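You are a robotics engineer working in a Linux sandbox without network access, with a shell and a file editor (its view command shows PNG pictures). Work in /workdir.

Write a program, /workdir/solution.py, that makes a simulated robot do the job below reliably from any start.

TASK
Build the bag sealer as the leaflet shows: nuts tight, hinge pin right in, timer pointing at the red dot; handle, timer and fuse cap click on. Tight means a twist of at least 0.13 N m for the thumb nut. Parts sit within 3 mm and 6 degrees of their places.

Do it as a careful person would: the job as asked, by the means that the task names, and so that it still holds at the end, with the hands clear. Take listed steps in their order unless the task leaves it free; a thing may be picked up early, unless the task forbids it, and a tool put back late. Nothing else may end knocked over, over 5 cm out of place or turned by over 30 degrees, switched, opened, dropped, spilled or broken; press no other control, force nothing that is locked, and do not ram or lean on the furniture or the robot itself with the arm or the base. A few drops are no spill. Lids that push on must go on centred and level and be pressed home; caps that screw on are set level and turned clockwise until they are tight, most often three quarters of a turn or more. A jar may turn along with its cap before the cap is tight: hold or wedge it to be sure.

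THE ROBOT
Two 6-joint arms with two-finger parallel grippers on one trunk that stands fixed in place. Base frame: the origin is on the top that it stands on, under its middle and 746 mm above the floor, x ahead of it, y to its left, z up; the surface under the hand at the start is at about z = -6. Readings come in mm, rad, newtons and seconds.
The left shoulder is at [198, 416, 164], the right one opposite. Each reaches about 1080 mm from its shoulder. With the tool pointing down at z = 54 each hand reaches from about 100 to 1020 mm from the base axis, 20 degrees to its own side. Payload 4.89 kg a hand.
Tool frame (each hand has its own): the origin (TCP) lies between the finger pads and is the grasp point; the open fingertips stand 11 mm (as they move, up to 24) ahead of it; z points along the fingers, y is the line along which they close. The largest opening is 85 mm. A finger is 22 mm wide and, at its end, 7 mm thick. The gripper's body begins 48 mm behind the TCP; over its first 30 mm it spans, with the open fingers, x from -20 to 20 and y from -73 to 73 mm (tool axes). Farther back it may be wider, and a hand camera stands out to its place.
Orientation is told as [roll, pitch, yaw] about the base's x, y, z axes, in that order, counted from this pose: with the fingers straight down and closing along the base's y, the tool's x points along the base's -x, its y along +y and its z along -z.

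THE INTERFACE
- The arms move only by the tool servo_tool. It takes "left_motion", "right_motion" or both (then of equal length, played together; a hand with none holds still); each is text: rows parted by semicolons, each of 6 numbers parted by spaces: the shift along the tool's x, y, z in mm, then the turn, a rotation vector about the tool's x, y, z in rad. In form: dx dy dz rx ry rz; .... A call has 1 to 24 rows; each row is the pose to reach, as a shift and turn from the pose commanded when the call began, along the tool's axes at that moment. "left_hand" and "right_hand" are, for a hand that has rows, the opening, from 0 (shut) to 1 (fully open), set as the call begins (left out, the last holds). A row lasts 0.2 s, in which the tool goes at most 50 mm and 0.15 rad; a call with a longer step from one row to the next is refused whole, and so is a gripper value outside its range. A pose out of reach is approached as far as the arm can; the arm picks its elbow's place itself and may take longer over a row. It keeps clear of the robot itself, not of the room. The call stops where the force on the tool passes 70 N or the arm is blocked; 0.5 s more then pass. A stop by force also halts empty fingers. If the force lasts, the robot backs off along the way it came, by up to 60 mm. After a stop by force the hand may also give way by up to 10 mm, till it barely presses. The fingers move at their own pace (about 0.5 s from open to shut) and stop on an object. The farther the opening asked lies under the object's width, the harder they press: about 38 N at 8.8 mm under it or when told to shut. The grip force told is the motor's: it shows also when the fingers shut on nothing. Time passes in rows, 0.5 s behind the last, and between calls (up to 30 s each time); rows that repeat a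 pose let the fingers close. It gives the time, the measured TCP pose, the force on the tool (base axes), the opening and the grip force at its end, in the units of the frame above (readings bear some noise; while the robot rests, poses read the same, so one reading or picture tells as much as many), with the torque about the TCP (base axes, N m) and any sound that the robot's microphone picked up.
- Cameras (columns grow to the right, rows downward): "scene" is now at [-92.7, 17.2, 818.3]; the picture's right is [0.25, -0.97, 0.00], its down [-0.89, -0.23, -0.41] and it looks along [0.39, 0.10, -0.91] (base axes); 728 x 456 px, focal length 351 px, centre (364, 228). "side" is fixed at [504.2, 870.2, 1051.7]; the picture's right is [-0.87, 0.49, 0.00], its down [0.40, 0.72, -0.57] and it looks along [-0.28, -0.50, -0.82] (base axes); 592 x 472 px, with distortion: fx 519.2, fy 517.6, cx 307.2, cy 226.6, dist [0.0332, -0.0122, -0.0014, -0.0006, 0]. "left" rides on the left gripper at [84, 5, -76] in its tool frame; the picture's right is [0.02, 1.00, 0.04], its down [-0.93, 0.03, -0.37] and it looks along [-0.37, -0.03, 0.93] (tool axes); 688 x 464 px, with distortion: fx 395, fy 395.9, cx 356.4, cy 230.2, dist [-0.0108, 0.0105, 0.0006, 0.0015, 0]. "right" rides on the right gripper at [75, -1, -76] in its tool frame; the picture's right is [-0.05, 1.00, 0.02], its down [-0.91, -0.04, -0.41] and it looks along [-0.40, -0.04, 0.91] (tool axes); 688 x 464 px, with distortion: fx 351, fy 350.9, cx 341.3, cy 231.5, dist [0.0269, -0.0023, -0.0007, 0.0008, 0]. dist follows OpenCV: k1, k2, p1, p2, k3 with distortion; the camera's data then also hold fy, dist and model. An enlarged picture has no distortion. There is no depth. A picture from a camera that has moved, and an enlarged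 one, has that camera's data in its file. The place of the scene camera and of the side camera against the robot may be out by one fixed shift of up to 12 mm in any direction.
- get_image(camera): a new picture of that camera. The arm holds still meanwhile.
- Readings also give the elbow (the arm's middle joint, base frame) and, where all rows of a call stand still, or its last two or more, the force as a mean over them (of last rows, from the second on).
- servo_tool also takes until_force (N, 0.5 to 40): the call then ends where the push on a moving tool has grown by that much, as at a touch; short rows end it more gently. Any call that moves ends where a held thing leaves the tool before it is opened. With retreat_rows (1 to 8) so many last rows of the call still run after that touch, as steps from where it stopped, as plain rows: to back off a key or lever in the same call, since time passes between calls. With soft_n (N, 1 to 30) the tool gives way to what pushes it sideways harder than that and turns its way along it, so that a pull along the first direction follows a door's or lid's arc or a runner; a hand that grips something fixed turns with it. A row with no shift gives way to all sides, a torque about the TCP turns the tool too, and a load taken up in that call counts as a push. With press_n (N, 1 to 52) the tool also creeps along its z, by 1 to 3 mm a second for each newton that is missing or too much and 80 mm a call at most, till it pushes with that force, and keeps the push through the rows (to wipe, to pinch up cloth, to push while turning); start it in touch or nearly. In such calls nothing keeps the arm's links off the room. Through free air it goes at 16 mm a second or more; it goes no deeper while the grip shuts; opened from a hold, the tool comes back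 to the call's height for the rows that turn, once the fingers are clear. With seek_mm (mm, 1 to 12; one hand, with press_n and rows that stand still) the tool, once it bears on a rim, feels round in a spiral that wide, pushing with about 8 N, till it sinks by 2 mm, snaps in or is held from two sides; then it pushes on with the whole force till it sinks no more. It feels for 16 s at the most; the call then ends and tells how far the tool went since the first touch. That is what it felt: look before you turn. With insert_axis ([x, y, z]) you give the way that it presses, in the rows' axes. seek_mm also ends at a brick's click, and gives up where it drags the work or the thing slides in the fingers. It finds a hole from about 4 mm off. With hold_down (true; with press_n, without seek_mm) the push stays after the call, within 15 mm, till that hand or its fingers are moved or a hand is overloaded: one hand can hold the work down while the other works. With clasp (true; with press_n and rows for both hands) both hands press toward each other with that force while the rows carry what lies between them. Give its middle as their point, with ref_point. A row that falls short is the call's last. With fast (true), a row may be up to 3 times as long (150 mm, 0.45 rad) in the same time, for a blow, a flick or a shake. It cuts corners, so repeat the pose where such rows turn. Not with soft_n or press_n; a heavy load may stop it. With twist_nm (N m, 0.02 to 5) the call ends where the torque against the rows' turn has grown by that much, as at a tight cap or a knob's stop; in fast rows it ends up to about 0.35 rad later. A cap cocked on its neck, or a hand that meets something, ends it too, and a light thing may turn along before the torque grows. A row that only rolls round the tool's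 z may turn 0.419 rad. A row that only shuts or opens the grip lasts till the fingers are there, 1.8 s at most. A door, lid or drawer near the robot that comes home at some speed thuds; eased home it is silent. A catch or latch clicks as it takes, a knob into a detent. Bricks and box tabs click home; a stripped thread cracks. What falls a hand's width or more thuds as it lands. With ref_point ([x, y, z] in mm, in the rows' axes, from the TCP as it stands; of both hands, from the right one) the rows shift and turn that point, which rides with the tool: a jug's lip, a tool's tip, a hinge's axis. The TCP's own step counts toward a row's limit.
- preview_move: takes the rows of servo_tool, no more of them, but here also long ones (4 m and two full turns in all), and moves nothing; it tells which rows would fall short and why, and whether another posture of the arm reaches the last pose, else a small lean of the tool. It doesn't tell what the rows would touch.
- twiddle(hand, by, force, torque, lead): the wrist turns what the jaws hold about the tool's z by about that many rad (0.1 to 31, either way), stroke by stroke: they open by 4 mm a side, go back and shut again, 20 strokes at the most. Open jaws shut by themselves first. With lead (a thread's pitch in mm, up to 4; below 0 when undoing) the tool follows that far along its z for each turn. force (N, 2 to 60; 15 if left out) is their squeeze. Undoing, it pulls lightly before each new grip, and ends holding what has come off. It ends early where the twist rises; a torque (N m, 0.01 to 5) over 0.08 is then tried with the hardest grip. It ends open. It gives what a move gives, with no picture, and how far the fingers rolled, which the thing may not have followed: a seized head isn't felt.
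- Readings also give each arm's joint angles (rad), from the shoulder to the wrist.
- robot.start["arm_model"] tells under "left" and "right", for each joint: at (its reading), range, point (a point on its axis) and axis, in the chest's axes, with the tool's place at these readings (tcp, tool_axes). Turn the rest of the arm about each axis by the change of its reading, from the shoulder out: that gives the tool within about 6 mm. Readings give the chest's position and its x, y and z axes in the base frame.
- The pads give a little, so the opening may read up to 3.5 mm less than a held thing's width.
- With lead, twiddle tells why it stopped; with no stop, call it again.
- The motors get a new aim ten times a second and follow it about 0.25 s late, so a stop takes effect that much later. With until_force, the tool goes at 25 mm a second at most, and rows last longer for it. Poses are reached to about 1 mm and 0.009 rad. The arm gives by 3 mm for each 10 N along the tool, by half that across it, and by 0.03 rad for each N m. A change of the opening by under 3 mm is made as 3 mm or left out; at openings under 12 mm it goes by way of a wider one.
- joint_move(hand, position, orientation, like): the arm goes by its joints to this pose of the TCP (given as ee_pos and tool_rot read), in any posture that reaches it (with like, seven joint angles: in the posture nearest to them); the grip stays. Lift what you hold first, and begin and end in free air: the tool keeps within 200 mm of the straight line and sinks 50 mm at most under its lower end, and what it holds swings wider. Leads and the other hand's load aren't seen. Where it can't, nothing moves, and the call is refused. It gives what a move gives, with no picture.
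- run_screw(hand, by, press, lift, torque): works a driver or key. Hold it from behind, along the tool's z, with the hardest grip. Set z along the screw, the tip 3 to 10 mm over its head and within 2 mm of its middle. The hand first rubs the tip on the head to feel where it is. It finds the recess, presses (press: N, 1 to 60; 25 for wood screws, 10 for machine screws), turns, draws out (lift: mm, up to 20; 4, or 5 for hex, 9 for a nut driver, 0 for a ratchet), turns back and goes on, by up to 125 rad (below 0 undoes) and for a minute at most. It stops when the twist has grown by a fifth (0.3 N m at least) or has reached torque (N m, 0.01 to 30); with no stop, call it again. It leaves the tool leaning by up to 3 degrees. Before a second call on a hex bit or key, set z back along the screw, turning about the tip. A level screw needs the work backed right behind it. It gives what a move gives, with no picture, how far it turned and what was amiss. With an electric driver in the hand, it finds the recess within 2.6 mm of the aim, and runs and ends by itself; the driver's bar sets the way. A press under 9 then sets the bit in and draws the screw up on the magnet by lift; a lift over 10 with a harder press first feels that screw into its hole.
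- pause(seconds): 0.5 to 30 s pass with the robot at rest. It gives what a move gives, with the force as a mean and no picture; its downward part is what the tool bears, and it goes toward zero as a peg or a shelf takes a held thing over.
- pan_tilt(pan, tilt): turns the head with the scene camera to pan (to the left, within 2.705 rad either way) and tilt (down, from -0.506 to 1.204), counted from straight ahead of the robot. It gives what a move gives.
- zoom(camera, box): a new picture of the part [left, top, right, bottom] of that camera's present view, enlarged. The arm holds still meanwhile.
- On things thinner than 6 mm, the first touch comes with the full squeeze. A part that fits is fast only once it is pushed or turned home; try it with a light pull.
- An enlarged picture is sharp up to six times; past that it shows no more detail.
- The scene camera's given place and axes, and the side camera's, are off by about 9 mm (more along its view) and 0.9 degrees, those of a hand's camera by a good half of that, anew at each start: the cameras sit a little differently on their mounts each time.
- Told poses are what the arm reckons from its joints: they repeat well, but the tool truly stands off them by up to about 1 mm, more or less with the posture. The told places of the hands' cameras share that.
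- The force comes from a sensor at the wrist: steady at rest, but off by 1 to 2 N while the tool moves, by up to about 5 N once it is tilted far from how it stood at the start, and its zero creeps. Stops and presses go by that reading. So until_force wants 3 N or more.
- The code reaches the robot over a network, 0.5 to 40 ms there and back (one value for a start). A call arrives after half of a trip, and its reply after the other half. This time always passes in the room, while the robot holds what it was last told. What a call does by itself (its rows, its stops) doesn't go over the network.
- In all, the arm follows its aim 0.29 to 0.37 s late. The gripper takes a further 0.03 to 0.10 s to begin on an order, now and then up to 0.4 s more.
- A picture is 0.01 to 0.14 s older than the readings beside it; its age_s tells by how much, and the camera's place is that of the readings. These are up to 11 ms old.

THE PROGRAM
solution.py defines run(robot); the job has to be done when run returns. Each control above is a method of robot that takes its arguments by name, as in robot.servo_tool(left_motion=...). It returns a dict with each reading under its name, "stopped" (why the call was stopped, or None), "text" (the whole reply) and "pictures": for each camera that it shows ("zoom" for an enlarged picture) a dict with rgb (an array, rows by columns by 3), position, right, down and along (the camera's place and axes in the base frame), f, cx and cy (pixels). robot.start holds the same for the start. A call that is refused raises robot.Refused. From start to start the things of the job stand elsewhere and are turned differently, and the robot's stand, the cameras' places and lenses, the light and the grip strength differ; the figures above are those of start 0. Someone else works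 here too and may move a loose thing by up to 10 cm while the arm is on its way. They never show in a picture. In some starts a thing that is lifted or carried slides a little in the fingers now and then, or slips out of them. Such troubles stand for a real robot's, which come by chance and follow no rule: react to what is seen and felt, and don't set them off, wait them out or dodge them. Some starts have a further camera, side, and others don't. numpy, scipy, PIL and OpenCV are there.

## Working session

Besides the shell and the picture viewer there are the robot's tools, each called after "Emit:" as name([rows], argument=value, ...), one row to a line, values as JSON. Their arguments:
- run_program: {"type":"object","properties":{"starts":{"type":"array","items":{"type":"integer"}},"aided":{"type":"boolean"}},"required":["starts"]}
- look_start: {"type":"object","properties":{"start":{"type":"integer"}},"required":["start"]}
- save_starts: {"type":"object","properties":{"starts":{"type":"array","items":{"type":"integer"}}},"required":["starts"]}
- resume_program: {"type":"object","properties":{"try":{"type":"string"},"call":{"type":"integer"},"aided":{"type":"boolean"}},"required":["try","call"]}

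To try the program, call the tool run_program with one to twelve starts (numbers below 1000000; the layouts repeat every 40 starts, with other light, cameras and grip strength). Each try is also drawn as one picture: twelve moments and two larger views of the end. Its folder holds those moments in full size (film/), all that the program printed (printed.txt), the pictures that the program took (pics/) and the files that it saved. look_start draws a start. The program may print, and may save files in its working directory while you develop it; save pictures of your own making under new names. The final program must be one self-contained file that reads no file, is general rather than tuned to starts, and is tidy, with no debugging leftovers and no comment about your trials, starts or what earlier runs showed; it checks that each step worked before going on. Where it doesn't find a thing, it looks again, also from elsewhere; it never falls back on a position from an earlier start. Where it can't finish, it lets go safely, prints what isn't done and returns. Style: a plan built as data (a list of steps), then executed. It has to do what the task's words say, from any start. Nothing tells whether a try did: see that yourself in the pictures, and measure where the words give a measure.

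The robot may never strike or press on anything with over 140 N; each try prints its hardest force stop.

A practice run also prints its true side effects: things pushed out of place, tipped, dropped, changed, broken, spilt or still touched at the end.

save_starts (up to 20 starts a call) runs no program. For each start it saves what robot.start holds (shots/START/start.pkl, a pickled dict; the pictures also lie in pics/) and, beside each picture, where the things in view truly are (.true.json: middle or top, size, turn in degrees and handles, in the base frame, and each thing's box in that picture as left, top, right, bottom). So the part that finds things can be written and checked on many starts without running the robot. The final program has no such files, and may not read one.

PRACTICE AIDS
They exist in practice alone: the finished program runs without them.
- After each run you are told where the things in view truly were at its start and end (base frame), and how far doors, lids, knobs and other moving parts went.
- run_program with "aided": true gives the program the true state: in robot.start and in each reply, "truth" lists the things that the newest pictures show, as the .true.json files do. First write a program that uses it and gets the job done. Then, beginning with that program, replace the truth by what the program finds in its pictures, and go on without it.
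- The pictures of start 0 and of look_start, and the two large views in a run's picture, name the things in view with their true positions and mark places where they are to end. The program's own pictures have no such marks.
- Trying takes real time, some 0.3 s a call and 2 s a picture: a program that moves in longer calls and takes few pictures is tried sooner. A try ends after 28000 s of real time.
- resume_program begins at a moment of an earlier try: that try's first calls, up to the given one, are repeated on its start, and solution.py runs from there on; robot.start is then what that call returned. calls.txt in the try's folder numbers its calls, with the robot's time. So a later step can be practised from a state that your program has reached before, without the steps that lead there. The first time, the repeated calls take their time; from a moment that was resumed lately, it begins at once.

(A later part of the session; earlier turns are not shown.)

```bash
cd /workdir; cat src/j_grasp.py
```

```text
# ---------------------------------------------------------------- choosing a grasp

MOST_LEAN, LEVEL_LEAN = 1.15, 1.7       # of the tool: at work, and in free air


def load_of(kind, hold):
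    balls = kind.shape.balls()
    return np.c_[apply(hold, balls[:, :3]), balls[:, 3]]


def posture_cost(rig, hand, poses, load=None, most_lean=MOST_LEAN):
    """How awkward it is for the arm to go through these poses; the first is the one that it works in."""
    ease = rig.ease(hand, poses, load) if lean(poses[0]) < most_lean else -1
    if ease < 4:
        return np.inf
    joints = joints_for(hand, poses[0])
    strain = 8 * max(0.9 - joints[2], joints[2] - 2.4, 0) + 60 * max(joints[0] - 0.95, 0) + 0.4 * joints[5] ** 2
    return 5 * lean(poses[0]) + 0.2 * max(35 - ease, 0) + 0.5 * max(12 - ease, 0) + strain


def crowding_cost(clear):
    return np.inf if clear < -1.5 else max(4 - clear, 0) + 12 * max(1 - clear, 0)


def seating(bench, step, hand, hold, width, limit=np.inf, twins=None):
    """The best way to bring the part to its seat in this hold: (cost, twin, how far short of it to let go)."""
    kind, seat = bench.kinds[step.name], bench.seat(step)
    things = [(bench.shape, bench.body)] + [(p.kind.shape, bench.pose(p)) for p in bench.parts if p.carrier == "body"]
    fingers = np.vstack([hand_points(round(width)), hand_points(opened(width, 6))])
    best, most = (limit, None, None), step.safe * bench.scale + 2.5 * (bench.held(hand) is not None)
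    unseen = kind.round and not bench.rig.frames(hand, np.eye(4), apply(hold, [kind.shape.middle])).all()
    for twin in twins or kind.twins:
        goal, short = seat @ twin @ inverse(hold), 0.0
        while lean(goal) < step.lean and short < most and 5 * lean(goal) + 0.4 * short < best[0]:
            clear = clearance(apply(shift(*short * seat[:3, 2]) @ goal, fingers), things, 2)
            if clear >= 1:
                hover = raised(shift(*(step.entry + step.margin) * seat[:3, 2]) @ goal, 45)
                cost = posture_cost(bench.rig, hand, [goal, hover], load_of(kind, hold)) + 0.4 * short + 2 - clear
                best = min(best, (cost + 20 * unseen, twin, short), key=lambda way: way[0])
                break
            short += 1.3 - clear
    return best


EXCHANGES = [level((x, y, z), yaw) for z in (170, 250) for x in (330, 250, 410) for y in (0, 120, -120)
             for yaw in np.arange(12) * PI / 6]


def handing(bench, step, hand, hold, width, limit=np.inf, places=EXCHANGES):
    """The best way to pass a long part to the other hand for seating: (cost, the part's pose then, that hand's choice)."""
    rig, kind, taker, own = bench.rig, bench.kinds[step.name], OTHER[hand], inverse(hold)
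    best, load = (limit, None, None), load_of(kind, hold)
    for grasp in kind.grasps:
        apart, other, alike = grasp.pose[0, 3] - own[0, 3], inverse(grasp.pose), grasp.pose[:3, 2] @ own[:3, 2]
        square = max(abs(grasp.pose[0, 2]), abs(own[0, 2]), alike) < 0.2
        if kind.round or not square or grasp.pose[0, 0] * apart < 50 or own[0, 0] * apart > 0:
            continue
        onward = grasp.cost + seating(bench, step, taker, other, grasp.width, best[0])[0]
        tilts = [swung(shift(*-kind.shape.middle), np.zeros(3), grasp.pose[:3, 2] + own[:3, 2] + side * EY, -EZ)
                 for side in ((0.3, -0.3) if alike < -0.9 else (0,))]
        for pose in (place @ tilt for tilt in tilts for place in places):
            giving, taking = pose @ own, pose @ grasp.pose
            if onward + 8.5 < best[0] and mirrored(hand, giving)[1, 2] > 0:
                cost = onward + posture_cost(rig, hand, [giving, giving @ shift(z=-70)], load, LEVEL_LEAN)
                if cost + 4 < best[0]:
                    cost += posture_cost(rig, taker, [taking, taking @ shift(z=-70)], None, LEVEL_LEAN)
                    links = [rig.sweep(side, [tool])[:sum(LINK_BALLS)] for side, tool in ((hand, giving), (taker, taking))]
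                    if cost < best[0] and ball_gap(*links) > 30:
                        best = cost, pose, Choice(cost, taker, other, grasp.width, opened(grasp.width, 12))
    return best


def bare_places(bench, kind):
    """Level poses on the table that are well away from the body, the boards and the robot's feet, the handiest first."""
    rig = bench.rig
    leaflet = np.c_[apply(rig.leaflet, [(90, y, 0) for y in (-140, 0, 140)]), np.full(3, 110)]
    feet = [(*ARM_FOOT * (1, side, 0), FOOT_PLATE) for side in (-1, 1)]
    taken = np.vstack([*bench.boards, rig.clutter, leaflet, MAST[0], feet])
    points = apply(rig.table, plan_grid((-660, -130), (-560, 561), 40, 0)).reshape(-1, 3)
    places = []
    for yaw in np.arange(12) * PI / 6:
        covered = points[:, None] + np.linspace(-1, 1, 5)[:, None] * kind.shape.corners[:, 0].max() * heading(yaw)
        room = (norm(covered[:, :, None, :2] - taken[:, :2]) - taken[:, 3]).min((1, 2))
        costs = np.maximum(90 - room, 0) + 0.12 * norm(points - place_of(bench.body)) + 8 * rig.dice.random(len(points))
        places += [(costs[index], level(points[index], yaw)) for index in np.argsort(costs)[:15] if room[index] > 12]
    return [place for _, place in sorted(places, key=lambda place: place[0])]


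def layings(kind, hold):
    """The ways to lay a held part down, best upright if it stands well: (cost, its pose on a level place)."""
    side, (width, _, height) = unit(-hold[2, :3] * (kind.round, 1, 0) + 1e-6 * EY), np.ptp(kind.shape.corners, axis=0)
    upright, ways = 80 * (height > 3 * width), []
    for cost, up in ((upright, EZ), (25, side), (upright if kind.twins[-1][2, 2] < 0 else 70, -EZ)):
        pose = inverse(frame(kind.shape.middle, np.roll(up, 1) if kind.round else EX, up))
        pose = raised(pose, -apply(pose, kind.shape.corners)[:, 2].min())
        tool = pose @ inverse(hold)
        if lean(tool) < MOST_LEAN and apply(tool, CAMERA_FRONT)[:, 2].min() > -6:
            ways.append((cost + 5 * lean(tool), pose))
    return sorted(ways, key=lambda way: way[0]) or [(np.inf, pose)]


def takings(bench, part):
    """The ways to close the fingers on a loose part, cheapest first: (cost, grasp, the part in the tool's frame)."""
    pose, kind = bench.pose(part), part.kind
    floor = apply(pose, kind.shape.corners)[:, 2].min()
    floor -= 0.2 if kind.round or floor < bench.height + 12.5 else 5
    spins = [turn(np.arctan2(pose[2, 1], pose[2, 0]) * EZ) @ spin for spin in SPINS] if kind.round else [np.eye(4)]
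    ways = []
    for grasp, spin in itertools.product(kind.grasps, spins):
        goal = pose @ spin @ grasp.pose
        if goal[2, 2] < -np.cos(MOST_LEAN) and abs(goal[2, 1]) < 0.3 and (
                apply(goal, hand_points(round(grasp.width)))[:, 2].min() > floor + 1):
            tried = sum((goal[:3, 1] @ other[:3, 1]) ** 2 * np.exp(-norm(offset(goal, other)[:3]) / 8) for other in part.shunned)
            ways.append((grasp.cost + 5 * lean(goal) + 12 * tried, grasp, inverse(spin @ grasp.pose)))
    return sorted(ways, key=lambda way: way[0])


@dataclass
class Choice:
    cost: float
    hand: str = None
    hold: np.ndarray = None     # the part in the tool's frame
    width: float = 0.0
    opening: int = 0


def finger_room(goal, width, things, ledges):
    """The cost of getting the fingers round a part among these things, and the opening to come with."""
    options = []
    for opening, cost in ((opened(width, 9), 0), (opened(width, 5), 2)):
        points = apply(goal, np.vstack([hand_points(round(width)), hand_points(opening), hand_points(opening) - 18 * EZ]))
        crowding = crowding_cost(clearance(points, things)) + min(crowding_cost(clearance(points, ledges)), 30)
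        options.append((cost + crowding, opening))
    return min(options)


def choose(bench, part, onward):
    """The best hand and grasp for a loose part; onward(hand, hold, width, limit) is the cost of what is to follow."""
    def posture(hand, goal):
        return posture_cost(bench.rig, hand, [goal, goal @ shift(z=-55), raised(goal, 90)]) - 5 * lean(goal)

    best, things, sequels, postures = Choice(500.0), bench.things(but=part), {}, {}
    for (cost, grasp, hold), hand in itertools.product(takings(bench, part), HANDS):
        goal, limit = bench.pose(part) @ inverse(hold), best.cost - cost - 0.5
        if limit < 1.5:
            break
        alike = hand, *np.rint(20 * goal[:3, :3]).ravel(), *np.rint(place_of(goal) / 12)
        if alike not in postures:
            postures[alike] = posture(hand, goal)
        if postures[alike] + sequels.get((hand, grasp), 0) > limit:
            continue
        later = sequels.get((hand, grasp)) or onward(hand, hold, grasp.width, limit)[0]
        sequels[hand, grasp] = later if part.kind.spins else 0
        if postures[alike] + later < limit:
            crowding, opening = finger_room(goal, grasp.width, things, bench.ledges)
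            if postures[alike] + later + crowding < limit:
                choice = Choice(cost + posture(hand, goal) + later + crowding, hand, hold, grasp.width, opening)
                best = min(best, choice, key=lambda choice: choice.cost)
    return best


# ---------------------------------------------------------------- taking a part

def pick(bench, part, choice):
    """Look at the part closely from two sides, take it from the table or from the other hand, and lift it."""
    rig, hand, kind, pose, giver = bench.rig, choice.hand, part.kind, bench.pose(part), part.carrier
    goal, middle = pose @ inverse(choice.hold), apply(pose, part.kind.shape.middle)
    near, avoid = goal @ shift(z=-55), rig.balls(giver) if giver in HANDS else FAR_AWAY
    asides = [turned_about(goal @ shift(-15, 0, -back), middle, angle * goal[:3, axis])
              for axis, angle in ((0, 0.5), (0, -0.5), (0, 0.28), (0, -0.28), (1, 0.4), (1, -0.4), (0, 0)) for back in (100, 60)]
    aside = next((aside for aside in asides if rig.ease(hand, [aside, near]) > 10 and rig.route(hand, aside, avoid)[0] >= 0
                  and clearance(apply(aside, hand_points(60)), bench.things(), 8) >= 8), near)
    try:
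        rig.travel(hand, aside, 60, then=[near, goal], alone=giver in HANDS)
    except Trouble:
        part.shunned.append(goal)
        raise
    views = close_ups(bench, hand, kind, pose, 10)
    rig.move(hand, near, settle=1)
    latest, blinds = close_ups(bench, hand, kind, pose, 8), bench.things(but=part)
    if giver in HANDS:
        fit = fit_held(kind, [pose], rig.pose(giver), views + latest, blinds)
    else:
        fit = fit_part(kind, pose, views + latest, blinds, sag=part.sag)
    log("pick fit", backing(kind, fit, latest, blinds), fit.score, fit.weakest, fit.count, offset(pose, fit.pose) * (1, 1, 1, 57, 57, 57), "z", fit.pose[2, 3] - bench.height, "sag", fit.sag)  # DEV
    if fit.score < 0.45 or backing(kind, fit, latest, blinds) < 0.38:
        if giver not in HANDS:
            bench.forget(part)
        raise Trouble("it is no longer where it was seen")
    part.sag = fit.sag
    bench.put(part, oriented(kind, fit.pose, views + latest, blinds))
    if norm(offset(pose, bench.pose(part)) * (1, 1, 1, 25, 25, 25)) > 5:
        raise Trouble("it lies otherwise than it seemed")
    goal = bench.pose(part) @ inverse(choice.hold)
    over = tip_depth(choice.width) - apply(choice.hold, kind.shape.corners)[:, 2].min() + 3
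    part.shunned.append(goal)
    rig.move(hand, goal @ shift(z=-over), choice.opening)
    rig.land(hand, goal @ shift(z=-over), apply(goal, (0, 0, 20)), (0.4, 0.4, 0.35, 0.004, 0.004, 0.004))
    if rig.push(hand, over * goal[:3, 2], 4.5, 4.0) > 1.3:
        between_tips = apply(rig.pose(hand), [(0, 0, tip_depth(choice.width) - 5)])
        if kind.round or clearance(between_tips, [(kind.shape, bench.pose(part))]) > 0:
            rig.move(hand, near)
            raise Trouble("the fingers met something beside it")
        rig.move(hand, rig.pose(hand) @ shift(z=-1.5))      # they are far enough round it to take it from here
    elif over < 8:
        rig.push(hand, 2 * goal[:3, 2], 3.5, 1.0)       # so flat a part is taken with the fingertips on its support
    gap = rig.grip(hand, choice.width - kind.squeeze)
    if not -4.5 < gap - choice.width < 2.0:
        rig.release(hand)
        if gap < 1 and giver not in HANDS and len(part.shunned) > 1:
            bench.forget(part)
        raise Trouble(f"the fingers closed to {gap:.1f} mm, not to {choice.width:.1f}")
    bench.put(part, bench.pose(part), hand)
    part.tries = 0
    if giver in HANDS:
        rig.release(giver, 70)
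    if not rig.lift(hand):
        let_go(bench, part)
        if middle[2] > bench.height + DECK:
            bench.forget(part)
        raise Trouble("it does not come up")
    part.shunned.clear()


def let_go(bench, part, carrier="table"):
    hand = part.carrier
    bench.put(part, bench.pose(part), carrier)
    bench.rig.release(hand)


def set_down(bench, part, step=None):
    """Lay the held part on a bare place of the table, if possible so that it can be taken from there for the step."""
    rig, hand, kind = bench.rig, part.carrier, part.kind

    def handy(pose):
        tool = pose @ inverse(part.local)
        return posture_cost(rig, hand, [tool, raised(tool, 90), tool @ shift(z=-40)], rig.loads[hand]) < most

    for (_, lying), most in itertools.product(layings(kind, part.local), (15, 40)):
        poses = list(itertools.islice(filter(handy, (place @ lying for place in bare_places(bench, kind))), 40))
        if poses:
            break
    else:
        raise Trouble(f"there is no place to set the {kind.name} down")
    pose = next((pose for pose in poses[::2] if step is None
                 or choose(bench, Part(kind, pose), partial(seating, bench, step)).cost < 70), poses[0])
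    log("handing down", place_of(pose), pose[:3, 2])  # DEV
    rig.travel(hand, raised(pose, 30) @ inverse(part.local), then=[pose @ inverse(part.local)])
    rig.push(hand, -36 * EZ, 4, 2.0)
    rig.move(hand, raised(rig.pose(hand), 1.2))
    let_go(bench, part)


def lying_over(bench, part):
    """Another loose part that lies across this one, if there is any."""
    outline = apply(bench.pose(part), part.kind.shape.skeleton)
    above = np.vstack([outline + height * EZ for height in (6, 14, 22, 30)])
    return next((other for other in bench.parts if other is not part and other.carrier == "table"
                 and clearance(above, [(other.kind.shape, bench.pose(other))]) < -1), None)


def drag(bench, part):
    """Draw a long part sideways under the shut fingers, away from whatever it lies against."""
    rig, pose, shape = bench.rig, bench.pose(part), part.kind.shape
    column = apply(pose, shape.middle) + np.arange(25, -10, -0.25)[:, None] * EZ
    top = column[np.argmax(shape.distance(apply(inverse(pose), column)) < 0)]
    ways = [25 * heading(yaw_of(pose) + side * PI / 2) for side in rig.dice.permutation((-1, 1))]
    way = max(ways, key=lambda way: clearance(apply(pose, shape.skeleton) + way, bench.things(but=part), 1))
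    reach(bench, part, [tool_pose(top + tip_depth(0) * EZ, yaw_of(pose) + yaw) for yaw in (0, PI)], 0)
    rig.push(part.hand, -29 * EZ, 4, 2.0)
    rig.move(part.hand, raised(rig.pose(part.hand), -2))      # the arm's give makes this a push of about 6 N
    if rig.push(part.hand, way, 9) > 10:
        rig.push(part.hand, -1.3 * way, 9)
    rig.move(part.hand, raised(rig.pose(part.hand), 40), stride=12)


def fetch(bench, part, step):
    """Pick the part up: so that it can be seated, else passed on, else laid down in a better way.

    One that cannot be got at as it seems to lie is looked for anew; a long one is first drawn aside.
    """
    upper = lying_over(bench, part)
    purposes = [] if upper else [partial(seating, bench, step), partial(handing, bench, step)]
    part = upper or part
    slides = not part.kind.round and bench.pose(part)[2, 3] < bench.height + 40
    if not slides or len(part.shunned) < 4:
        for onward in purposes + [lambda hand, hold, *_: layings(part.kind, hold)[0]]:
            choice = choose(bench, part, onward)
            log("choice", part.kind.name, choice.cost, choice.hand, choice.opening, None if choice.hold is None else (apply(inverse(choice.hold), (0, 0, tip_depth(choice.width))), choice.hold[2, :3]))  # DEV
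            if choice.hand:
                pick(bench, part, choice)
                return set_down(bench, part) if upper else None
    if slides:
        with suppress(Trouble):
            drag(bench, part)
    bench.forget(part)
    raise Trouble(f"the fingers cannot get round the {part.kind.name} as it lies")
```

```bash
cd /workdir; cat src/f_rig.py; cat dev/x_ledge.py dev/x_full.py
```

```text
# ---------------------------------------------------------------- moving and looking

FULL_GAP = 85.0
ROW_SHIFT, ROW_TURN, ROWS_PER_CALL = 44.0, 0.14, 24
LEAST_STEP = np.array([1, 1, 1, 0.009, 0.009, 0.009])       # the arm makes no smaller step along any base axis
PARKING = [np.array([swing, lift, bend, lift + bend, PI / 2, 0.0])
           for swing in (-2.3, -1.8, -1.4, -1.0, -0.7, -0.45, -0.2, 0.05, 0.3, 0.6)
           for lift, bend in ((0.0, 1.75), (-0.3, 1.95), (-0.25, 1.6), (0.25, 1.5))]
HEIGHTS = (0, 130, 180, 240, 330)
FAR_AWAY = np.array([[0.0, 0.0, -1000.0, 1.0]])


def opened(width, extra):
    return int(round(max(width + extra, 13)))


def between(start, goal, share):
    step = inverse(start) @ goal
    return start @ shift(*share * place_of(step)) @ turn(share * turn_of(step))


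def straight(start, goal, stride=ROW_SHIFT, swing=ROW_TURN):
    step = inverse(start) @ goal
    count = int(max(norm(place_of(step)) / stride, norm(turn_of(step)) / swing)) + 1
    return [between(start, goal, (i + 1) / count) for i in range(count)]


class Rig:
    """The robot: its readings, its cameras, and moves that keep clear of the room."""

    def __init__(self, robot):
        self.robot, self.now = robot, robot.start
        pictures = robot.start["pictures"]
        self.lenses = {name: Lens(pictures[name]) for name in ("scene", *HANDS)}
        self.mounts = {hand: inverse(self.pose(hand)) @ told_pose(pictures[hand]) for hand in HANDS}
        self.aims = {hand: self.pose(hand) for hand in HANDS}
        self.clicks = 0
        self.loads = {hand: NO_BALLS for hand in HANDS}
        self.clutter, self.dice = FAR_AWAY, np.random.default_rng(0)
        self.scene = View(pictures["scene"], self.lenses["scene"], balls=self.own_balls())
        self.table = find_table(self.scene)
        self.leaflet = find_leaflet(self.scene, self.table)
        self.berths = self.find_berths()

    # readings

    def call(self, control, **arguments):
        try:
            reply = getattr(self.robot, control)(**arguments)
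        except self.robot.Refused as refusal:
            raise Trouble(f"{control} was refused: {refusal}") from refusal
        if "left_ee_pos" in reply:
            self.now = reply
            heard = " ".join(line for line in reply["text"].split("\n") if line.startswith("heard"))
            self.clicks += heard.count("snap") + heard.count("click") - heard.count("pop")
        return reply

    def pose(self, hand):
        roll, pitch, yaw = self.now[hand + "_tool_rot"]
        return self.lenses[hand].base @ tool_pose(self.now[hand + "_ee_pos"], yaw, pitch, roll)

    def joints(self, hand):
        return np.delete(self.now[hand + "_joint angles"], 2)

    def gap(self, hand):
        return self.now[hand + "_finger_gap"]

    def holds(self, hand):
        return self.gap(hand) > 1.5 and self.now[hand + "_grip_force"] > 2

    def force(self, hand):
        return np.array(self.now[hand + "_contact_force"])

    # pictures

    def mount(self, hand):
        return self.mounts[hand] @ self.lenses[hand].error

    def aimed(self, hand, point, distance, yaw, pitch=0.0):
        """The tool pose from which the hand's camera looks straight at the point."""
        pose = tool_pose((0, 0, 0), yaw, pitch)
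        return shift(*point - apply(pose @ self.mount(hand), (0, 0, distance))) @ pose

    def pixels(self, hand, pose, points):
        lens = self.lenses[hand]
        local = apply(inverse(pose @ self.mount(hand)), points)
        return lens.centre + lens.focal * local[:, :2] / np.maximum(local[:, 2:], 1.0)

    def frames(self, hand, pose, points):
        """Which points would be in the picture from this tool pose."""
        pixels = self.pixels(hand, pose, points)
        return ((pixels > 8) & (pixels < self.lenses[hand].size - 8)).all(1)

    def look(self, hand, points=None, border=6.0):
        """A picture by the hand's camera, enlarged to the given points and a border round them."""
        lens = self.lenses[hand]
        blinds = [(finger_shape(self.gap(side), 0.8), self.pose(side)) for side in HANDS]
        balls = np.vstack([self.bulk(OTHER[hand]), self.balls(hand)[:TRUNK_BALLS]])
        if points is None:
            view = View(self.call("get_image", camera=hand)["pictures"][hand], lens, blinds, balls)
            flanks = [(11, side * (self.gap(hand) / 2 + 3), z) for side in (-1, 1) for z in range(-16, 6, 3)]
            lens.greys.append(np.median(warmth(sample(view.rgb, view.project(apply(self.pose(hand), flanks))) + 0.0)))
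            return view
        points = (np.reshape(points, (-1, 1, 3)) + border * np.vstack([np.eye(3), -np.eye(3)])).reshape(-1, 3)
        pixels = np.clip(self.pixels(hand, self.pose(hand), points), 0, lens.size)
        half = lens.size * np.clip((np.ptp(pixels, axis=0) / lens.size).max(), 1 / 6, 1) / 2
        middle = np.clip((pixels.min(0) + pixels.max(0)) / 2, half, lens.size - half)
        box = [int(round(v)) for v in (*(middle - half), *(middle + half))]
        return View(self.call("zoom", camera=hand, box=box)["pictures"]["zoom"], lens, blinds, balls)

    # clearance

    def balls(self, hand, joints=None, load=None):
        eye = place_of(self.mounts[hand])
        extras = [(0, side * y, z, r) for y, z, r in ((18, 6, 18), (30, -22, 24), (46, -60, 28)) for side in (-1, 1)]
        extras += [(*eye + (7, 0, -16), 28), (55, 0, -118, 22)]
        extras = np.vstack([extras, self.loads[hand] if load is None else load])
        return arm_balls(hand, self.joints(hand) if joints is None else joints, extras)

    def bulk(self, hand, joints=None):
        """The balls of the mast and of this arm without its fingers: what blocks the other hand's sight."""
        balls = self.balls(hand, joints, NO_BALLS)
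        return np.vstack([MAST, np.delete(balls, sum(LINK_BALLS) + np.arange(4), 0)])

    def sweep(self, hand, poses):
        joints = [joints_for(hand, pose) for pose in poses]
        return np.vstack([NO_BALLS] + [self.balls(hand, q) for q in joints if q is not None])

    def own_balls(self):
        return np.vstack([MAST] + [self.balls(hand) for hand in HANDS]) + (0, 0, 0, 12)

    def floor_gap(self, balls):
        return (balls[:, 2] - balls[:, 3]).min() - self.table[2, 3]

    def room_gap(self, balls):
        """How clear one arm is of the walls and their shelf, the leaflet, the mast and itself, and its links of the table."""
        moving, back = balls[sum(LINK_BALLS[:2]) + 2:], inverse(self.table)
        x, y, z = apply(back, moving[:, :3]).T
        side_wall = min(-TABLE_WIDTH / 2, apply(back, ARM_FOOT)[1] - FOOT_PLATE - 5)
        shelf = np.maximum(-255 - x, 0.93 * (625 - 0.38 * x - z))
        walls = np.min([-x - 15, y - side_wall - 15, shelf], 0) - moving[:, 3]
        links = balls[TRUNK_BALLS:sum(LINK_BALLS)]
        return min(walls.min(), self.floor_gap(links[:-2]) - 15, ball_gap(links, self.clutter),
                   solid_gap(moving, LEAFLET_STAND.solids[0], self.leaflet),
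                   ball_gap(moving, MAST), ball_gap(balls[HAND_BALLS:], balls[:TRUNK_BALLS]) - 28, ball_gap(links, FEET) - 29)

    def find_berths(self):
        """For each arm, the joint angles and balls of the postures in which it may wait."""
        postures = {hand: [(joints, self.balls(hand, joints, NO_BALLS)) for joints in PARKING] for hand in HANDS}
        return {hand: [posture for posture in postures[hand] if self.room_gap(posture[1]) > 25] for hand in HANDS}

    def ease(self, hand, poses, load=None):
        """The least clearance of the arm in these poses, if the other arm is put where it suits."""
        joints = [joints_for(hand, pose) for pose in poses]
        if any(q is None for q in joints) or np.ptp([q[5] for q in joints]) > 4:
            return -100.0
        balls = [self.balls(hand, q, load) for q in joints]
        least, apart = min(40.0, *map(self.room_gap, balls)), -100.0
        for _, other in self.berths[OTHER[hand]]:
            apart = max(apart, ball_gap(np.vstack(balls), other) - 15)
            if apart >= least:
                break
        return min(least, apart)

    def ways(self, hand, goal, detours):
        """Ways to the goal: up, across by the joints and down; then so many with a chance bend in them."""
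        start = self.pose(hand)
        folds = [(height, fold * np.array([0, -1, 1, 0, 0, 0]), 0.5) for height in HEIGHTS for fold in (0, 0.3, -0.3)]
        for _ in range(detours):
            swing, lift, bend, roll = self.dice.uniform(-1, 1, 4) * (0.7, 0.7, 0.7, 1.5)
            folds.append((self.dice.choice(HEIGHTS), np.array([swing, lift, bend, lift + bend, 0, roll]), self.dice.random()))
        for height, fold, share in folds:
            ends = [raised(pose, max(0.0, self.table[2, 3] + height - pose[2, 3])) for pose in (start, goal)]
            first, last = (joints_for(hand, pose) for pose in ends)
            if last is None or (first is None and height > 0):
                continue
            first = self.joints(hand) if first is None else first
            via = first + share * (last - first) + fold
            knots = [start] + [pose_for(hand, joints) for a, b in ((first, via), (via, last))
                               for joints in np.linspace(a, b, int(np.abs(b - a).max() / 0.13) + 2)[:-1]] + [ends[1], goal]
            knots[1] = ends[0]
            yield [pose for a, b in zip(knots, knots[1:]) if not np.allclose(a, b) for pose in straight(a, b)] or [goal]

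    def route(self, hand, goal, avoid=FAR_AWAY, detours=0):
        """The clearest of some ways to the goal: its spare clearance, its poses and the balls that it sweeps."""
        best, here, last = (-np.inf, None, None), self.balls(hand), joints_for(hand, goal)
        if last is None:
            return best
        wanted = min(20, self.room_gap(here) - 3, self.room_gap(self.balls(hand, last)) - 3)
        apart, ends = min(25, ball_gap(here, avoid) - 3), np.array([self.pose(hand)[:2, 3], goal[:2, 3]])
        for poses in self.ways(hand, goal, detours):
            clear, swept = np.inf, [here]
            for index, pose in enumerate(poses):
                joints = joints_for(hand, pose)
                if joints is not None:
                    swept.append(self.balls(hand, joints))
                    clear = min(clear, self.room_gap(swept[-1]) - wanted, ball_gap(swept[-1], avoid) - apart)
                    if norm(ends - pose[:2, 3]).min() > 8:
                        balls = swept[-1][TRUNK_BALLS:]
                        clear = min(clear, ball_gap(balls, self.clutter) - 12, self.floor_gap(balls) - 30)
                elif index > 1:
                    clear = -np.inf
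                if clear <= best[0]:
                    break
            else:
                best = clear, poses, np.vstack(swept)
            if best[0] >= 0:
                break
        return best

    def make_way(self, hand, needed, insist=True):
        """Put this arm where it is clear of the balls that the other one needs, which may first have to give way."""
        present, other = ball_gap(self.balls(hand), needed), OTHER[hand]
        if present > 30:
            return
        options = []
        for posture, _ in self.berths[hand]:
            for joints in (np.r_[posture[:5], np.clip(self.joints(hand)[5], -2.8, 2.8)], posture):
                balls = self.balls(hand, joints)
                apart, effort = ball_gap(balls, needed), 15 * np.abs(joints - self.joints(hand)).max()
                if self.room_gap(balls) > 20 and apart > present + 3:
                    options.append((min(apart, 110) + 3 * min(apart, 25) - effort, pose_for(hand, joints)))
                    if apart > 30:      # the wrist need not be turned back
                        break
        berths = [pose for _, pose in sorted(options, key=lambda option: -option[0])[:6]]
        for (detours, least), pose in itertools.product(((0, 0), (40, -10)), berths):
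            clear, poses, _ = self.route(hand, pose, self.balls(other), detours)
            if clear >= least:
                return self.follow(hand, poses)
        if berths and insist:
            clear, _, swept = self.route(hand, berths[0], detours=40)
            if clear > -12:
                self.make_way(other, swept, False)
                self.make_way(hand, needed, False)

    # moves

    def send(self, hand, poses, gap=None, **options):
        """One call that leads the tool through these poses."""
        back = inverse(self.aims[hand])
        rows = [np.r_[place_of(back @ pose), turn_of(back @ pose)] for pose in poses]
        arguments = {hand + "_motion": "; ".join(" ".join(f"{v:.5f}" for v in row) for row in rows), **options}
        if gap is not None:
            arguments[hand + "_hand"] = float(np.clip(gap / FULL_GAP, 0, 1))
        reply = self.call("servo_tool", **arguments)
        lag = offset(self.pose(hand), poses[-1])
        if reply["stopped"] or "now the measured" in reply["text"]:
            lag[:] = 0
        play = LEAST_STEP * (0.7 + 0.4 * max(norm(self.force(hand)) - 2, 0))
        self.aims[hand] = nudged(self.pose(hand), np.clip(lag, -play, play))
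        if any(len(self.loads[side]) and not self.holds(side) for side in HANDS):
            raise Trouble("it has slipped out of the fingers")
        return reply

    def follow(self, hand, poses, gap=None, settle=0):
        """Lead the tool through free air along these poses."""
        poses = list(poses) + [poses[-1]] * settle
        while poses:
            rows = straight(self.aims[hand], poses[0], 49, 0.148) + poses[1:]
            reply = self.send(hand, rows[:ROWS_PER_CALL], gap)
            if reply["stopped"]:
                raise Trouble(f"the {hand} arm was {reply['stopped'].split(';')[0]}")
            if norm(place_of(rows[:ROWS_PER_CALL][-1]) - place_of(self.pose(hand))) > 8:
                raise Trouble(f"the {hand} arm fell short of its way")
            poses = rows[ROWS_PER_CALL:]

    def travel(self, hand, goal, gap=None, then=(), settle=2, alone=False):
        """Go to the goal by a clear way. Unless this arm moves alone, the other first clears it and the poses to follow."""
        clear, poses, swept = self.route(hand, goal, detours=60)
        if clear < -12:
            raise Trouble(f"the {hand} arm has no clear way")
        if not alone:
            needed, berths = self.sweep(hand, [goal, *then]), [balls for _, balls in self.berths[OTHER[hand]]]
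            if not any(ball_gap(np.vstack([swept, needed]), berth) > 20 for berth in berths):
                berths = sorted(berths, key=lambda berth: -ball_gap(needed, berth))[:5]
                routes = [(self.route(hand, goal, berth, 30), ball_gap(needed, berth) - 25) for berth in berths]
                clear, poses, swept = max(routes, key=lambda pair: min(pair[0][0], pair[1]))[0]
            self.make_way(OTHER[hand], np.vstack([swept, needed]))
        if clear < -12 or ball_gap(swept, self.balls(OTHER[hand])) < 20:
            clear, poses, _ = self.route(hand, goal, self.balls(OTHER[hand]), 80)
            if clear < -18:
                raise Trouble("the arms are in each other's way")
        self.follow(hand, poses, gap, settle)

    def withdraw(self, hand):
        """Bring the arm to one of its waiting postures, high over the table."""
        postures = [joints for joints, _ in self.berths[hand] if -1.2 < joints[0] < 0.1]
        for least, joints in itertools.product((0, -14), self.dice.permutation(postures)):
            clear, poses, _ = self.route(hand, pose_for(hand, joints), self.balls(OTHER[hand]), 15)
            if clear >= least:
                return self.follow(hand, poses)

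    def move(self, hand, goal, gap=None, stride=ROW_SHIFT, settle=0):
        self.follow(hand, straight(self.aims[hand], goal, stride), gap, settle)

    def land(self, hand, goal, point, slack):
        """Bring a point that rides with the tool to where the goal has it, within the slack of each axis.

        The arm comes to rest anywhere within half a step of its aim, so an axis that is off is landed anew.
        """
        self.move(hand, goal, stride=15, settle=1)
        rider = shift(*apply(inverse(goal), point))
        for _ in range(10):
            miss = offset(self.pose(hand) @ rider, goal @ rider)
            miss *= np.abs(miss) > slack
            if not miss.any():
                return
            aim = nudged(self.aims[hand], miss - 0.7 * np.clip(miss, -LEAST_STEP / 2, LEAST_STEP / 2))
            self.follow(hand, [nudged(aim, 2.4 * LEAST_STEP * (miss != 0)), aim])

    def push(self, hand, way, force, stride=2.0):
        """Go the given way unless the push against it grows to the force; tells how much of the way is left."""
        goal, start = shift(*way) @ self.aims[hand], place_of(self.pose(hand))
        rows = straight(self.aims[hand], goal, max(stride, norm(way) / (ROWS_PER_CALL - 1)))
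        self.send(hand, rows, until_force=force)
        return norm(way) - (place_of(self.pose(hand)) - start) @ unit(way)

    def lift(self, hand):
        """Lift what is held unless it resists; beside the other arm's foot, where the arm may balk, go on slantwise."""
        away = (place_of(self.pose(hand)) - self.balls(OTHER[hand])[0, :3]) * (1, 1, 0)
        ways = [EZ, EZ + unit(away)] if norm(away) < 150 else [EZ]
        return min(self.push(hand, 36 * way, 9, 9.0) for way in ways) < 8

    def bear(self, hand, way, force, done):
        """Push ever harder along the way, giving in sideways, till done() or up to the force; then ease off."""
        zero = self.force(hand)
        for _ in range(30):
            load = self.force(hand) - zero
            if done() or -load @ way > force - 3:
                break
            if self.send(hand, [shift(*1.6 * way + 0.1 * (load - (load @ way) * way)) @ self.aims[hand]])["stopped"]:
                break
        self.send(hand, straight(self.aims[hand], self.pose(hand), 8))

    def wiggle(self, hand, way):
        """Feel round in a small circle while going this much farther."""
        aim = shift(*way) @ self.aims[hand]
        self.send(hand, [shift(*aside) @ aim for aside in circle(0, unit(way), 1.3, 7)[0]] + [aim])

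    def grip(self, hand, gap):
        self.send(hand, [self.aims[hand]] * 3, gap)
        return self.gap(hand)

    def release(self, hand, back=35):
        """Open the fingers a little and draw them back."""
        self.grip(hand, opened(self.gap(hand), 7))
        self.move(hand, self.aims[hand] @ shift(z=-back), stride=12)

_co2=carry_out
def carry_out(bench,step):
    rig=bench.rig; off=place_of(bench.body)-(335.6,-18.5,0); off[2]=0
    if norm(off)<8 and abs(wrap(yaw_of(bench.body)+2.91))<0.05 and PLAN.index(step) in (0,1,3):
        try:
            part=find(bench,step); fetch(bench,part,step); hand=part.carrier; yaw=np.arctan(-0.176)
            c=np.array([284.5,-162.5,bench.height+10])+off+heading(yaw+PI/2)*(part.kind.shape.corners[:,1].max()+1.5)
            if step.name=='heating strip': c[2]+=4
            if step.name=='insulating bar': c[2]-=2.5
            T=min((level(c,yaw+a)@inverse(part.local) for a in(0,PI)),key=lambda T:posture_cost(rig,hand,[T,raised(T,90)],rig.loads[hand]))
            rig.travel(hand,raised(T,35),then=[T]); rig.move(hand,T,stride=8,settle=2); let_go(bench,part); bench.forget(part); print('LAID',step.name)
        except Trouble as e: print('lay failed',e); note_losses(bench)
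    return _co2(bench,step)
_G={}; _B=[]
_co=carry_out
def carry_out(bench,step):
    TAG[0]=step.name; log('=======',PLAN.index(step),step.name,'t',bench.rig.now['time_s'],'call',_N[0],'real',round(_time.time()-_T0))
    _snap(bench,PLAN.index(step))
    return _co(bench,step)
def _snap(bench,i):
    r=bench.rig
    _G.setdefault('snaps',{})[i]=dict(call=_N[0],body=bench.body.copy(),height=bench.height,scale=bench.scale,boards=bench.boards,lost=dict(bench.lost),parts=[(p.kind.name,p.local.copy(),p.carrier,p.sag) for p in bench.parts],
        lenses={h:dict(vars(l)) for h,l in r.lenses.items()},mounts=r.mounts,aims=dict(r.aims),table=r.table,leaflet=r.leaflet,now={k:v for k,v in r.now.items() if k not in('pictures','arm_model','truth')})
    _pickle.dump(dict(meta=_META,**_G),open('meta.pkl','wb'))
_run=run
def run(robot):
    try: _run(robot)
    except Exception:
        import traceback; print(traceback.format_exc()[-900:])
    finally: _dump(truth=robot.start.get('truth'),**_G)
```

```bash
cd /workdir; cat src/y_plan.py src/d_parts.py; grep -n "def reach" -A28 src/*.py
```

```text
# ---------------------------------------------------------------- the plan

NUT_TORQUE = 0.2        # N m; the task asks for 0.13 at least
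MOST_MOVES = 40         # for one step
NOT_FOUND = "it was not found"


@dataclass(eq=False)
class Step:
    name: str
    seat: np.ndarray        # the part's pose on the body, or on the part named by on; it goes in against its z axis
    secure: object          # what makes it fast and checks it, once it is let go
    top: tuple              # where it may be pressed
    entry: float            # at this height over its seat it first meets what takes it
    safe: float             # up to this height it may be let go
    bears: float = 0.0      # at this height it stops unless it is pushed or turned
    margin: float = 4.0     # how far over the entry it is lined up
    push: float = 0.0       # N with which it is pushed on while in the fingers
    slide: float = 0.0      # how far it is slid along the body, up to a stop
    lean: float = MOST_LEAN     # of the tool that sets it in
    on: str = None


PLAN = [
    Step("insulating bar", shift(-24, 20, 51), bed, (80, 0, 12), entry=7, safe=6.3, margin=7),
    Step("heating strip", shift(-24, 20, 63), bed, (84, 0, 1), entry=7, safe=5.8),
    Step("non-stick cover", shift(-24, 20, 58), bed, (72, 0, 7), entry=17, safe=8, margin=5),
    *[Step("clamp strip", shift(-24, y, 59), bed, (54, 0, 6), entry=16, safe=13) for y in (-5, 45)],
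    *[Step("thumb nut", shift(x, y, 65), screw, (0, 0, 12), entry=10, safe=7, bears=5, lean=0.6) for x, y in STUDS],
    Step("ceramic fuse", shift(-127, -44, 58), sink, (0, 0, 32), entry=17, safe=12, bears=15, push=22),
    Step("fuse cap", shift(-127, -44, 70), click, (0, 0, 24), entry=20, safe=10, bears=9, margin=10, push=18),
    Step("timer knob", level((-24, -39, 59), PI), click, (0, 0, 17), entry=11.2, safe=7, bears=1.5, lean=0.6),
    Step("pressure arm", shift(-4.3, 20, 66), bed, (85, 0, 32), entry=36, safe=4, slide=3),
    Step("hinge pin", frame((125, 41.5, 87), EZ, -EY), drive, (0, 0, 52), entry=38, safe=12),
    Step("arm handle", shift(-111.5, 0, 32), click, (0, 0, 32), entry=12, safe=7, bears=1, push=18, on="pressure arm"),
]


def follow_body(bench):
    """See whether the body has been shifted."""
    pose = find_body(bench, look_down(bench, place_of(bench.body)))
    log("follow body", offset(bench.body, pose) * (1, 1, 1, 57, 57, 57))  # DEV
    if norm(offset(bench.body, pose) * (1, 1, 0, 0, 0, 140)) > 3:
        bench.body = pose
        bench.refresh()


def find(bench, step):
    """A loose part of the step's kind. One that has fallen right into its place counts as set in."""
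    if bench.missing(step.name):
        follow_body(bench)
        search(bench, [step.name])
    if not bench.loose(step.name):
        corners = apply(bench.seat(step), bench.kinds[step.name].shape.corners)
        examine(bench, step.name, level((*corners.mean(0)[:2], corners[:, 2].min()), yaw_of(bench.body)))
    if not bench.loose(step.name):
        raise Trouble(NOT_FOUND)
    part = min(bench.loose(step.name), key=lambda part: misfit(bench, part, step)[0])
    aside, high, angles = misfit(bench, part, step)
    if aside < 3 and high < step.safe + 1 and norm(angles) < 0.1:
        bench.put(part, bench.pose(part), "body")
    return part


def note_losses(bench):
    for hand in HANDS:
        if bench.held(hand) and not bench.rig.holds(hand):
            bench.forget(bench.held(hand))


def recover(bench, troubles):
    """Note what has been lost from the fingers; when troubles keep coming, begin afresh from waiting postures."""
    note_losses(bench)
    for hand in HANDS * (troubles > 1):
        with suppress(Trouble):
            bench.rig.withdraw(hand)
        note_losses(bench)


def carry_out(bench, step):
    """Do whatever the state of the step's part calls for next, till it is fast; tells whether that was reached."""
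    part, troubles = None, []
    bench.rig.clicks = 0
    for _ in range(MOST_MOVES):
        try:
            stray = next((held for held in map(bench.held, HANDS) if held and held is not part), None)
            if stray:
                set_down(bench, stray)
            elif part not in bench.parts:
                part = find(bench, step)
            elif part.carrier == "table":
                fetch(bench, part, step)
            elif part.carrier in HANDS:
                deliver(bench, part, step)
            else:
                step.secure(bench, part, step)
                return True
        except Trouble as trouble:
            print(f"{step.name}: {trouble}")
            troubles.append(str(trouble))
            recover(bench, len(troubles))
            if troubles.count(troubles[-1]) > 9 or troubles.count(NOT_FOUND) > 2:
                break
    return False


def clear_hands(rig, bench):
    """Lay down whatever is still held, and take both hands away from the work."""
    for hand in HANDS:
        with suppress(Trouble):
            if bench and bench.held(hand):
                set_down(bench, bench.held(hand))
        with suppress(Trouble):
            rig.withdraw(hand)


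def run(robot):
    rig, bench, steps = Rig(robot), None, list(PLAN)
    try:
        TAG[0] = "cal"  # DEV
        bench = set_up(rig)
        TAG[0] = "survey"; _G.update(body=bench.body.copy(), scale=bench.scale, table=rig.table, leaflet=rig.leaflet)  # DEV
        search(bench, LOOKS)
        bench.boards.append(rig.clutter)
        log("MISSING", [n for n in LOOKS if bench.missing(n)]); _B.append(bench)  # DEV
        while steps and carry_out(bench, steps[0]):
            steps.pop(0)
    except Exception as trouble:        # whatever ends the work, the hands are cleared
        print(f"Stopped: {trouble}")
    clear_hands(rig, bench)
    print("Not done: " + ", ".join(step.name for step in steps) if steps else "The bag sealer is built.")
# ---------------------------------------------------------------- the sealer and its parts
# All sizes are those of a 300 mm body; the pictures tell by how much the real set is smaller or larger.

DECK = 58.0
STUDS = [(-24 + x, 20 + y) for x, y in ((-70, -25), (70, 25), (70, -25), (-70, 25))]


def body_shape(rough):
    """The body; its rounded outer edges serve only for a rough fit."""
    shape = Shape().solid([(i * x, j * y, z) for x, y, z in ((150, 62, 0), (150, 62, 55.5), (147.5, 59.5, DECK))
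                           for i in (-1, 1) for j in (-1, 1)])
    if rough:
        shape.rectangle((-149, 149), (-61.2, 61.2), 57).rectangle((-149.7, 149.7), (-61.8, 61.8), 1)
    shape.rectangle((-125.65, 77.65), (11.33, 28.67), DECK)
    for x, y in STUDS:
        shape.lathe(x, y, [(2.5, DECK), (2.5, 73.2), (1.5, 75)])
    for side in (-1, 1):
        shape.lathe(side * 110 - 24, 20, [(6, DECK), (6, 63)]).lathe(side * 110 - 24, 20, [(2, 63), (2, 68), (1.2, 70)])
        cheek = ((10.5, DECK), (16.5, DECK), (16.5, 103), (13.5, 103), (10.5, 97.7))
        shape.prism((105, 144), [(20 + side * y, z) for y, z in cheek]).ring((125, 20 + side * 16.5, 87), 3.7, EY)
    shape.box((105, 119), (9.5, 30.5), (DECK, 75.8)).box((136.3, 140.3), (9.5, 30.5), (DECK, 90.7))
    shape.lathe(-24, -39, [(3, DECK), (3, 68.2), (2.2, 70.2)]).ring((-44, -39, 58.6), 3.5)
    shape.lathe(31, -44, [(5, DECK), (5, 61.2), (3, 63.3)])
    return shape.lathe(-127, -44, [(6.9, DECK), (6.9, 75)]).ring((-127, -44, 75), 3.6)


BODY, ROUGH_BODY = body_shape(False), body_shape(True)


def strip_shape():
    shape = Shape().box((-103.5, 103.5), (-2.8, 2.8), (0.3, 0.9))
    for x in (-110, 110):
        shape.lathe(x, 0, [(6.85, 0.3), (6.8, 4.7)]).ring((x, 0, 4.9), 2.55)
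    return shape


def cover_shape():
    shape = Shape(limp=True).box((-98, 98), (-33, 33), (0, 0.6)).box((-98, 98), (-10.5, 10.5), (0.6, 7))
    for x, y in itertools.product((-70, 70), (-25, 25)):
        shape.ring((x, y, 0.6), 2.95)
    return shape


def clamp_shape():
    shape = Shape().box((-94.9, 94.9), (-6.9, 6.9), (0, 6))
    for x, z in itertools.product((-70, 70), (0, 6)):
        shape.ring((x, 0, z), 3.1)
    return shape


def arm_shape(signs_only=False):
    """The pressure arm; with signs_only it has no edges but those that tell its ends apart: the peg's and the hinge hole's."""
    shape, beam = Shape(), ((-140.5, 140.5), (-9.9, 9.9), (10.1, 31.8))
    if signs_only:
        shape.solid(list(itertools.product(*beam)))
    else:
        shape.box(*beam).box((-110, 69), (-4.6, 4.6), (0.2, 10.1))
    shape.lathe(-111.5, 0, [(3.4, 31.8), (3.4, 41.8), (2.2, 44)])
    return shape.ring((128.5, -9.9, 21), 3.5, EY).ring((128.5, 9.9, 21), 3.5, EY)


SHAPES = {
    "insulating bar": Shape().box((-100, 100), (-6.8, 6.8), (0.3, 11.7)),
    "heating strip": strip_shape(),
    "non-stick cover": cover_shape(),
    "clamp strip": clamp_shape(),
    "pressure arm": arm_shape(),
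    "thumb nut": Shape().lathe(0, 0, [(8.75, 0.1), (8.75, 11.9)]).ring((0, 0, 11.9), 2.9).ring((0, 0, 0.1), 2.9),
    "ceramic fuse": Shape().lathe(0, 0, [(3.05, 0.2), (3.05, 6.4), (3.05, 25.6), (3.05, 31.8)]),
    "timer knob": Shape().lathe(0, 0, [(12.9, 0.2), (12.85, 16.4)]).ring((0, 0, 0.2), 3.4),
    "fuse cap": Shape().lathe(0, 0, [(10.35, 0.2), (10.35, 22.5)]).ring((0, 0, 0.2), 7.6),
    "hinge pin": Shape().lathe(0, 0, [(1.65, 0), (3, 3.1), (3, 38)]).lathe(0, 0, [(7, 38), (7, 51.6)]),
    "arm handle": Shape().lathe(0, 0, [(10.95, 0.2), (10.95, 12.3)]).ring((0, 0, 0.2), 4.3)
                         .lathe(0, 0, [(10.95, 12.3), (17.95, 16.8), (17.95, 26.8), (13, 31.9)]),
}
src/l_secure.py:3:def reach(bench, part, poses, gap, turns=(0,)):
src/l_secure.py-4-    """Bring a hand to 25 mm over the handiest of these tool poses, from which it must be free to make the turns."""
src/l_secure.py-5-    rig, things = bench.rig, bench.things(but=part)
src/l_secure.py-6-    options = []
src/l_secure.py-7-    for hand, pose in itertools.product(HANDS, poses):
src/l_secure.py-8-        work = [pose @ turn(angle * EZ) for angle in turns]
src/l_secure.py-9-        cost = posture_cost(rig, hand, work) + crowding_cost(clearance(apply(raised(pose, 1), hand_points(gap)), things))
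src/l_secure.py-10-        if cost < np.inf:
src/l_secure.py-11-            effort = np.abs(joints_for(hand, pose) - rig.joints(hand)).max()
src/l_secure.py-12-            options.append((cost + 3 * effort + 4 * (hand != part.hand), hand, work))
src/l_secure.py-13-    if not options:
src/l_secure.py-14-        raise Trouble("neither hand can get at it on the body")
src/l_secure.py-15-    _, part.hand, work = min(options, key=lambda option: option[0])
src/l_secure.py-16-    here, over = rig.pose(part.hand), raised(work[0], 25)
src/l_secure.py-17-    if norm(offset(here, over) * (1, 1, 0, 60, 60, 20)) < 15:
src/l_secure.py-18-        rig.make_way(OTHER[part.hand], rig.sweep(part.hand, [over, *work]))
src/l_secure.py-19-        rig.move(part.hand, over, gap, settle=2)
src/l_secure.py-20-    else:
src/l_secure.py-21-        rig.travel(part.hand, over, gap, then=work)
src/l_secure.py-22-    return work[0]
src/l_secure.py-23-
src/l_secure.py-24-
src/l_secure.py-25-def press(bench, part, point, force, done=lambda height: False):
src/l_secure.py-26-    """Press straight down on the point with shut fingers; tells how high over it they bear."""
src/l_secure.py-27-    rig, yaws = bench.rig, yaw_of(bench.body) + np.arange(12) * PI / 6
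src/l_secure.py-28-    pose = reach(bench, part, [tool_pose(point + tip_depth(0) * EZ, yaw) for yaw in yaws], 0)
src/l_secure.py-29-
src/l_secure.py-30-    def height():
src/l_secure.py-31-        return rig.pose(part.hand)[2, 3] - pose[2, 3]
```

```bash
cd /workdir; ls runs | tail -14; d=$(ls -d runs/*033*596* | head -1); ls $d; cat $d/printed.txt | cut -c1-200 | head -60; cat dev/lg.sh; cat dev/dbg.py
```

```text
030_start557
032_start555
033_start555
033_start556
033_start558
033_start559
033_start561
033_start562
033_start563
033_start564
033_start565
033_start566
033_start596
033_start636
calls.txt
film
film.png
log.txt
meta.pkl
pics
printed.txt
solution.py
LAID insulating bar
insulating bar: the fingers met something beside it
insulating bar: the fingers met something beside it
insulating bar: the fingers met something beside it
insulating bar: the fingers met something beside it
insulating bar: the fingers cannot get round the insulating bar as it lies
LAID heating strip
heating strip: the fingers met something beside it
heating strip: the fingers met something beside it
heating strip: the left arm fell short of its way
heating strip: the fingers met something beside it
heating strip: the fingers cannot get round the heating strip as it lies
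heating strip: the fingers closed to 0.0 mm, not to 12.7
heating strip: the fingers met something beside it
heating strip: the fingers met something beside it
heating strip: the fingers met something beside it
heating strip: the fingers cannot get round the heating strip as it lies
heating strip: the fingers met something beside it
heating strip: the fingers closed to 3.1 mm, not to 12.7
heating strip: the fingers met something beside it
heating strip: the fingers met something beside it
heating strip: the fingers cannot get round the heating strip as it lies
heating strip: the fingers met something beside it
Not done: heating strip, non-stick cover, clamp strip, clamp strip, thumb nut, thumb nut, thumb nut, thumb nut, ceramic fuse, fuse cap, timer knob, pressure arm, hinge pin, arm handle
#!/bin/bash
# usage: lg.sh rundir from-regex to-regex  -> compact log
awk -v a="$2" -v b="$3" '$0~a{p=1;print;next} p&&b!=""&&$0~b{p=0} p' /workdir/runs/$1/log.txt | grep -v "^   pic " | sed -E 's/stopped in row ([0-9]+) \((left|right) hand\): the force on the tool changed by as much as was asked; the commanded pose now lies on the row.s line, as far along as the tool got/STOP\1/; s/ T=\[[^]]*\]//; s/servo //; s/^ +//' | cut -c1-${W:-260}

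# ---- DEV ONLY
import pickle as _pickle, time as _time, builtins as _bi
_META=[]; _RIG=[None]; TAG=['']; _N=[0]; _LOG=open('log.txt','w'); _T0=_time.time()
np.set_printoptions(precision=2,suppress=True,linewidth=170)
def log(*a):
    _bi.print(*[(round(float(x),3) if isinstance(x,(float,np.floating)) else x) for x in a],file=_LOG); _LOG.flush()
def print(*a):
    _bi.print(*a); log('PRINT',*a)
_call0=Rig.call
def _call(self,control,**a):
    _RIG[0]=self
    try: r=_call0(self,control,**a)
    except Exception as e:
        log('   REFUSED',control,str(e)[:200]); raise
    _N[0]+=1
    if r.get('truth'): self.truth=r['truth']
    if control in('get_image','zoom'):
        h=a['camera']
        _META.append(dict(tag=TAG[0],cam=h,call=_N[0],now={k:v for k,v in self.now.items() if k not in('pictures','text','arm_model','truth')},truth=r.get('truth'),error=self.lenses[h].error.copy() if h in self.lenses else None,base=getattr(self.lenses.get(h),'base',np.eye(4)).copy()))
        log(f"   pic {len(_META)-1} {h} {a.get('box','')}")
    else:
        hs=[h for h in HANDS if h+'_motion' in a or a.get('hand')==h]
        extra=[l for l in r['text'].split('\n') if not l.startswith(('left_','right_','time_s','chest','head','stops so far')) and 'joints allow' not in l]
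        log(f"   #{_N[0]} t={r.get('time_s')} {control[:5]}",*[f"{k.split('_')[-1] if 'hand' in k else k}={round(v*(85 if k.endswith('_hand') else 1),2) if isinstance(v,float) else v}" for k,v in a.items() if 'motion' not in k],*[f"{h[0]} n={a.get(h+'_motion','').count(';')+1} p={r[h+'_ee_pos']} r={r[h+'_tool_rot']} F={r[h+'_contact_force']} T={r[h+'_ft_torque']} gap={r[h+'_finger_gap']}/{r[h+'_grip_force']}".replace(', ',',') for h in hs],' | '.join(extra))
    return r
Rig.call=_call
def _dump(**k):
    import resource; log('real time',_time.time()-_T0,'cpu',_time.process_time(),'MB',resource.getrusage(0).ru_maxrss/1e3)
    _pickle.dump(dict(meta=_META,**k),open('meta.pkl','wb'))
```

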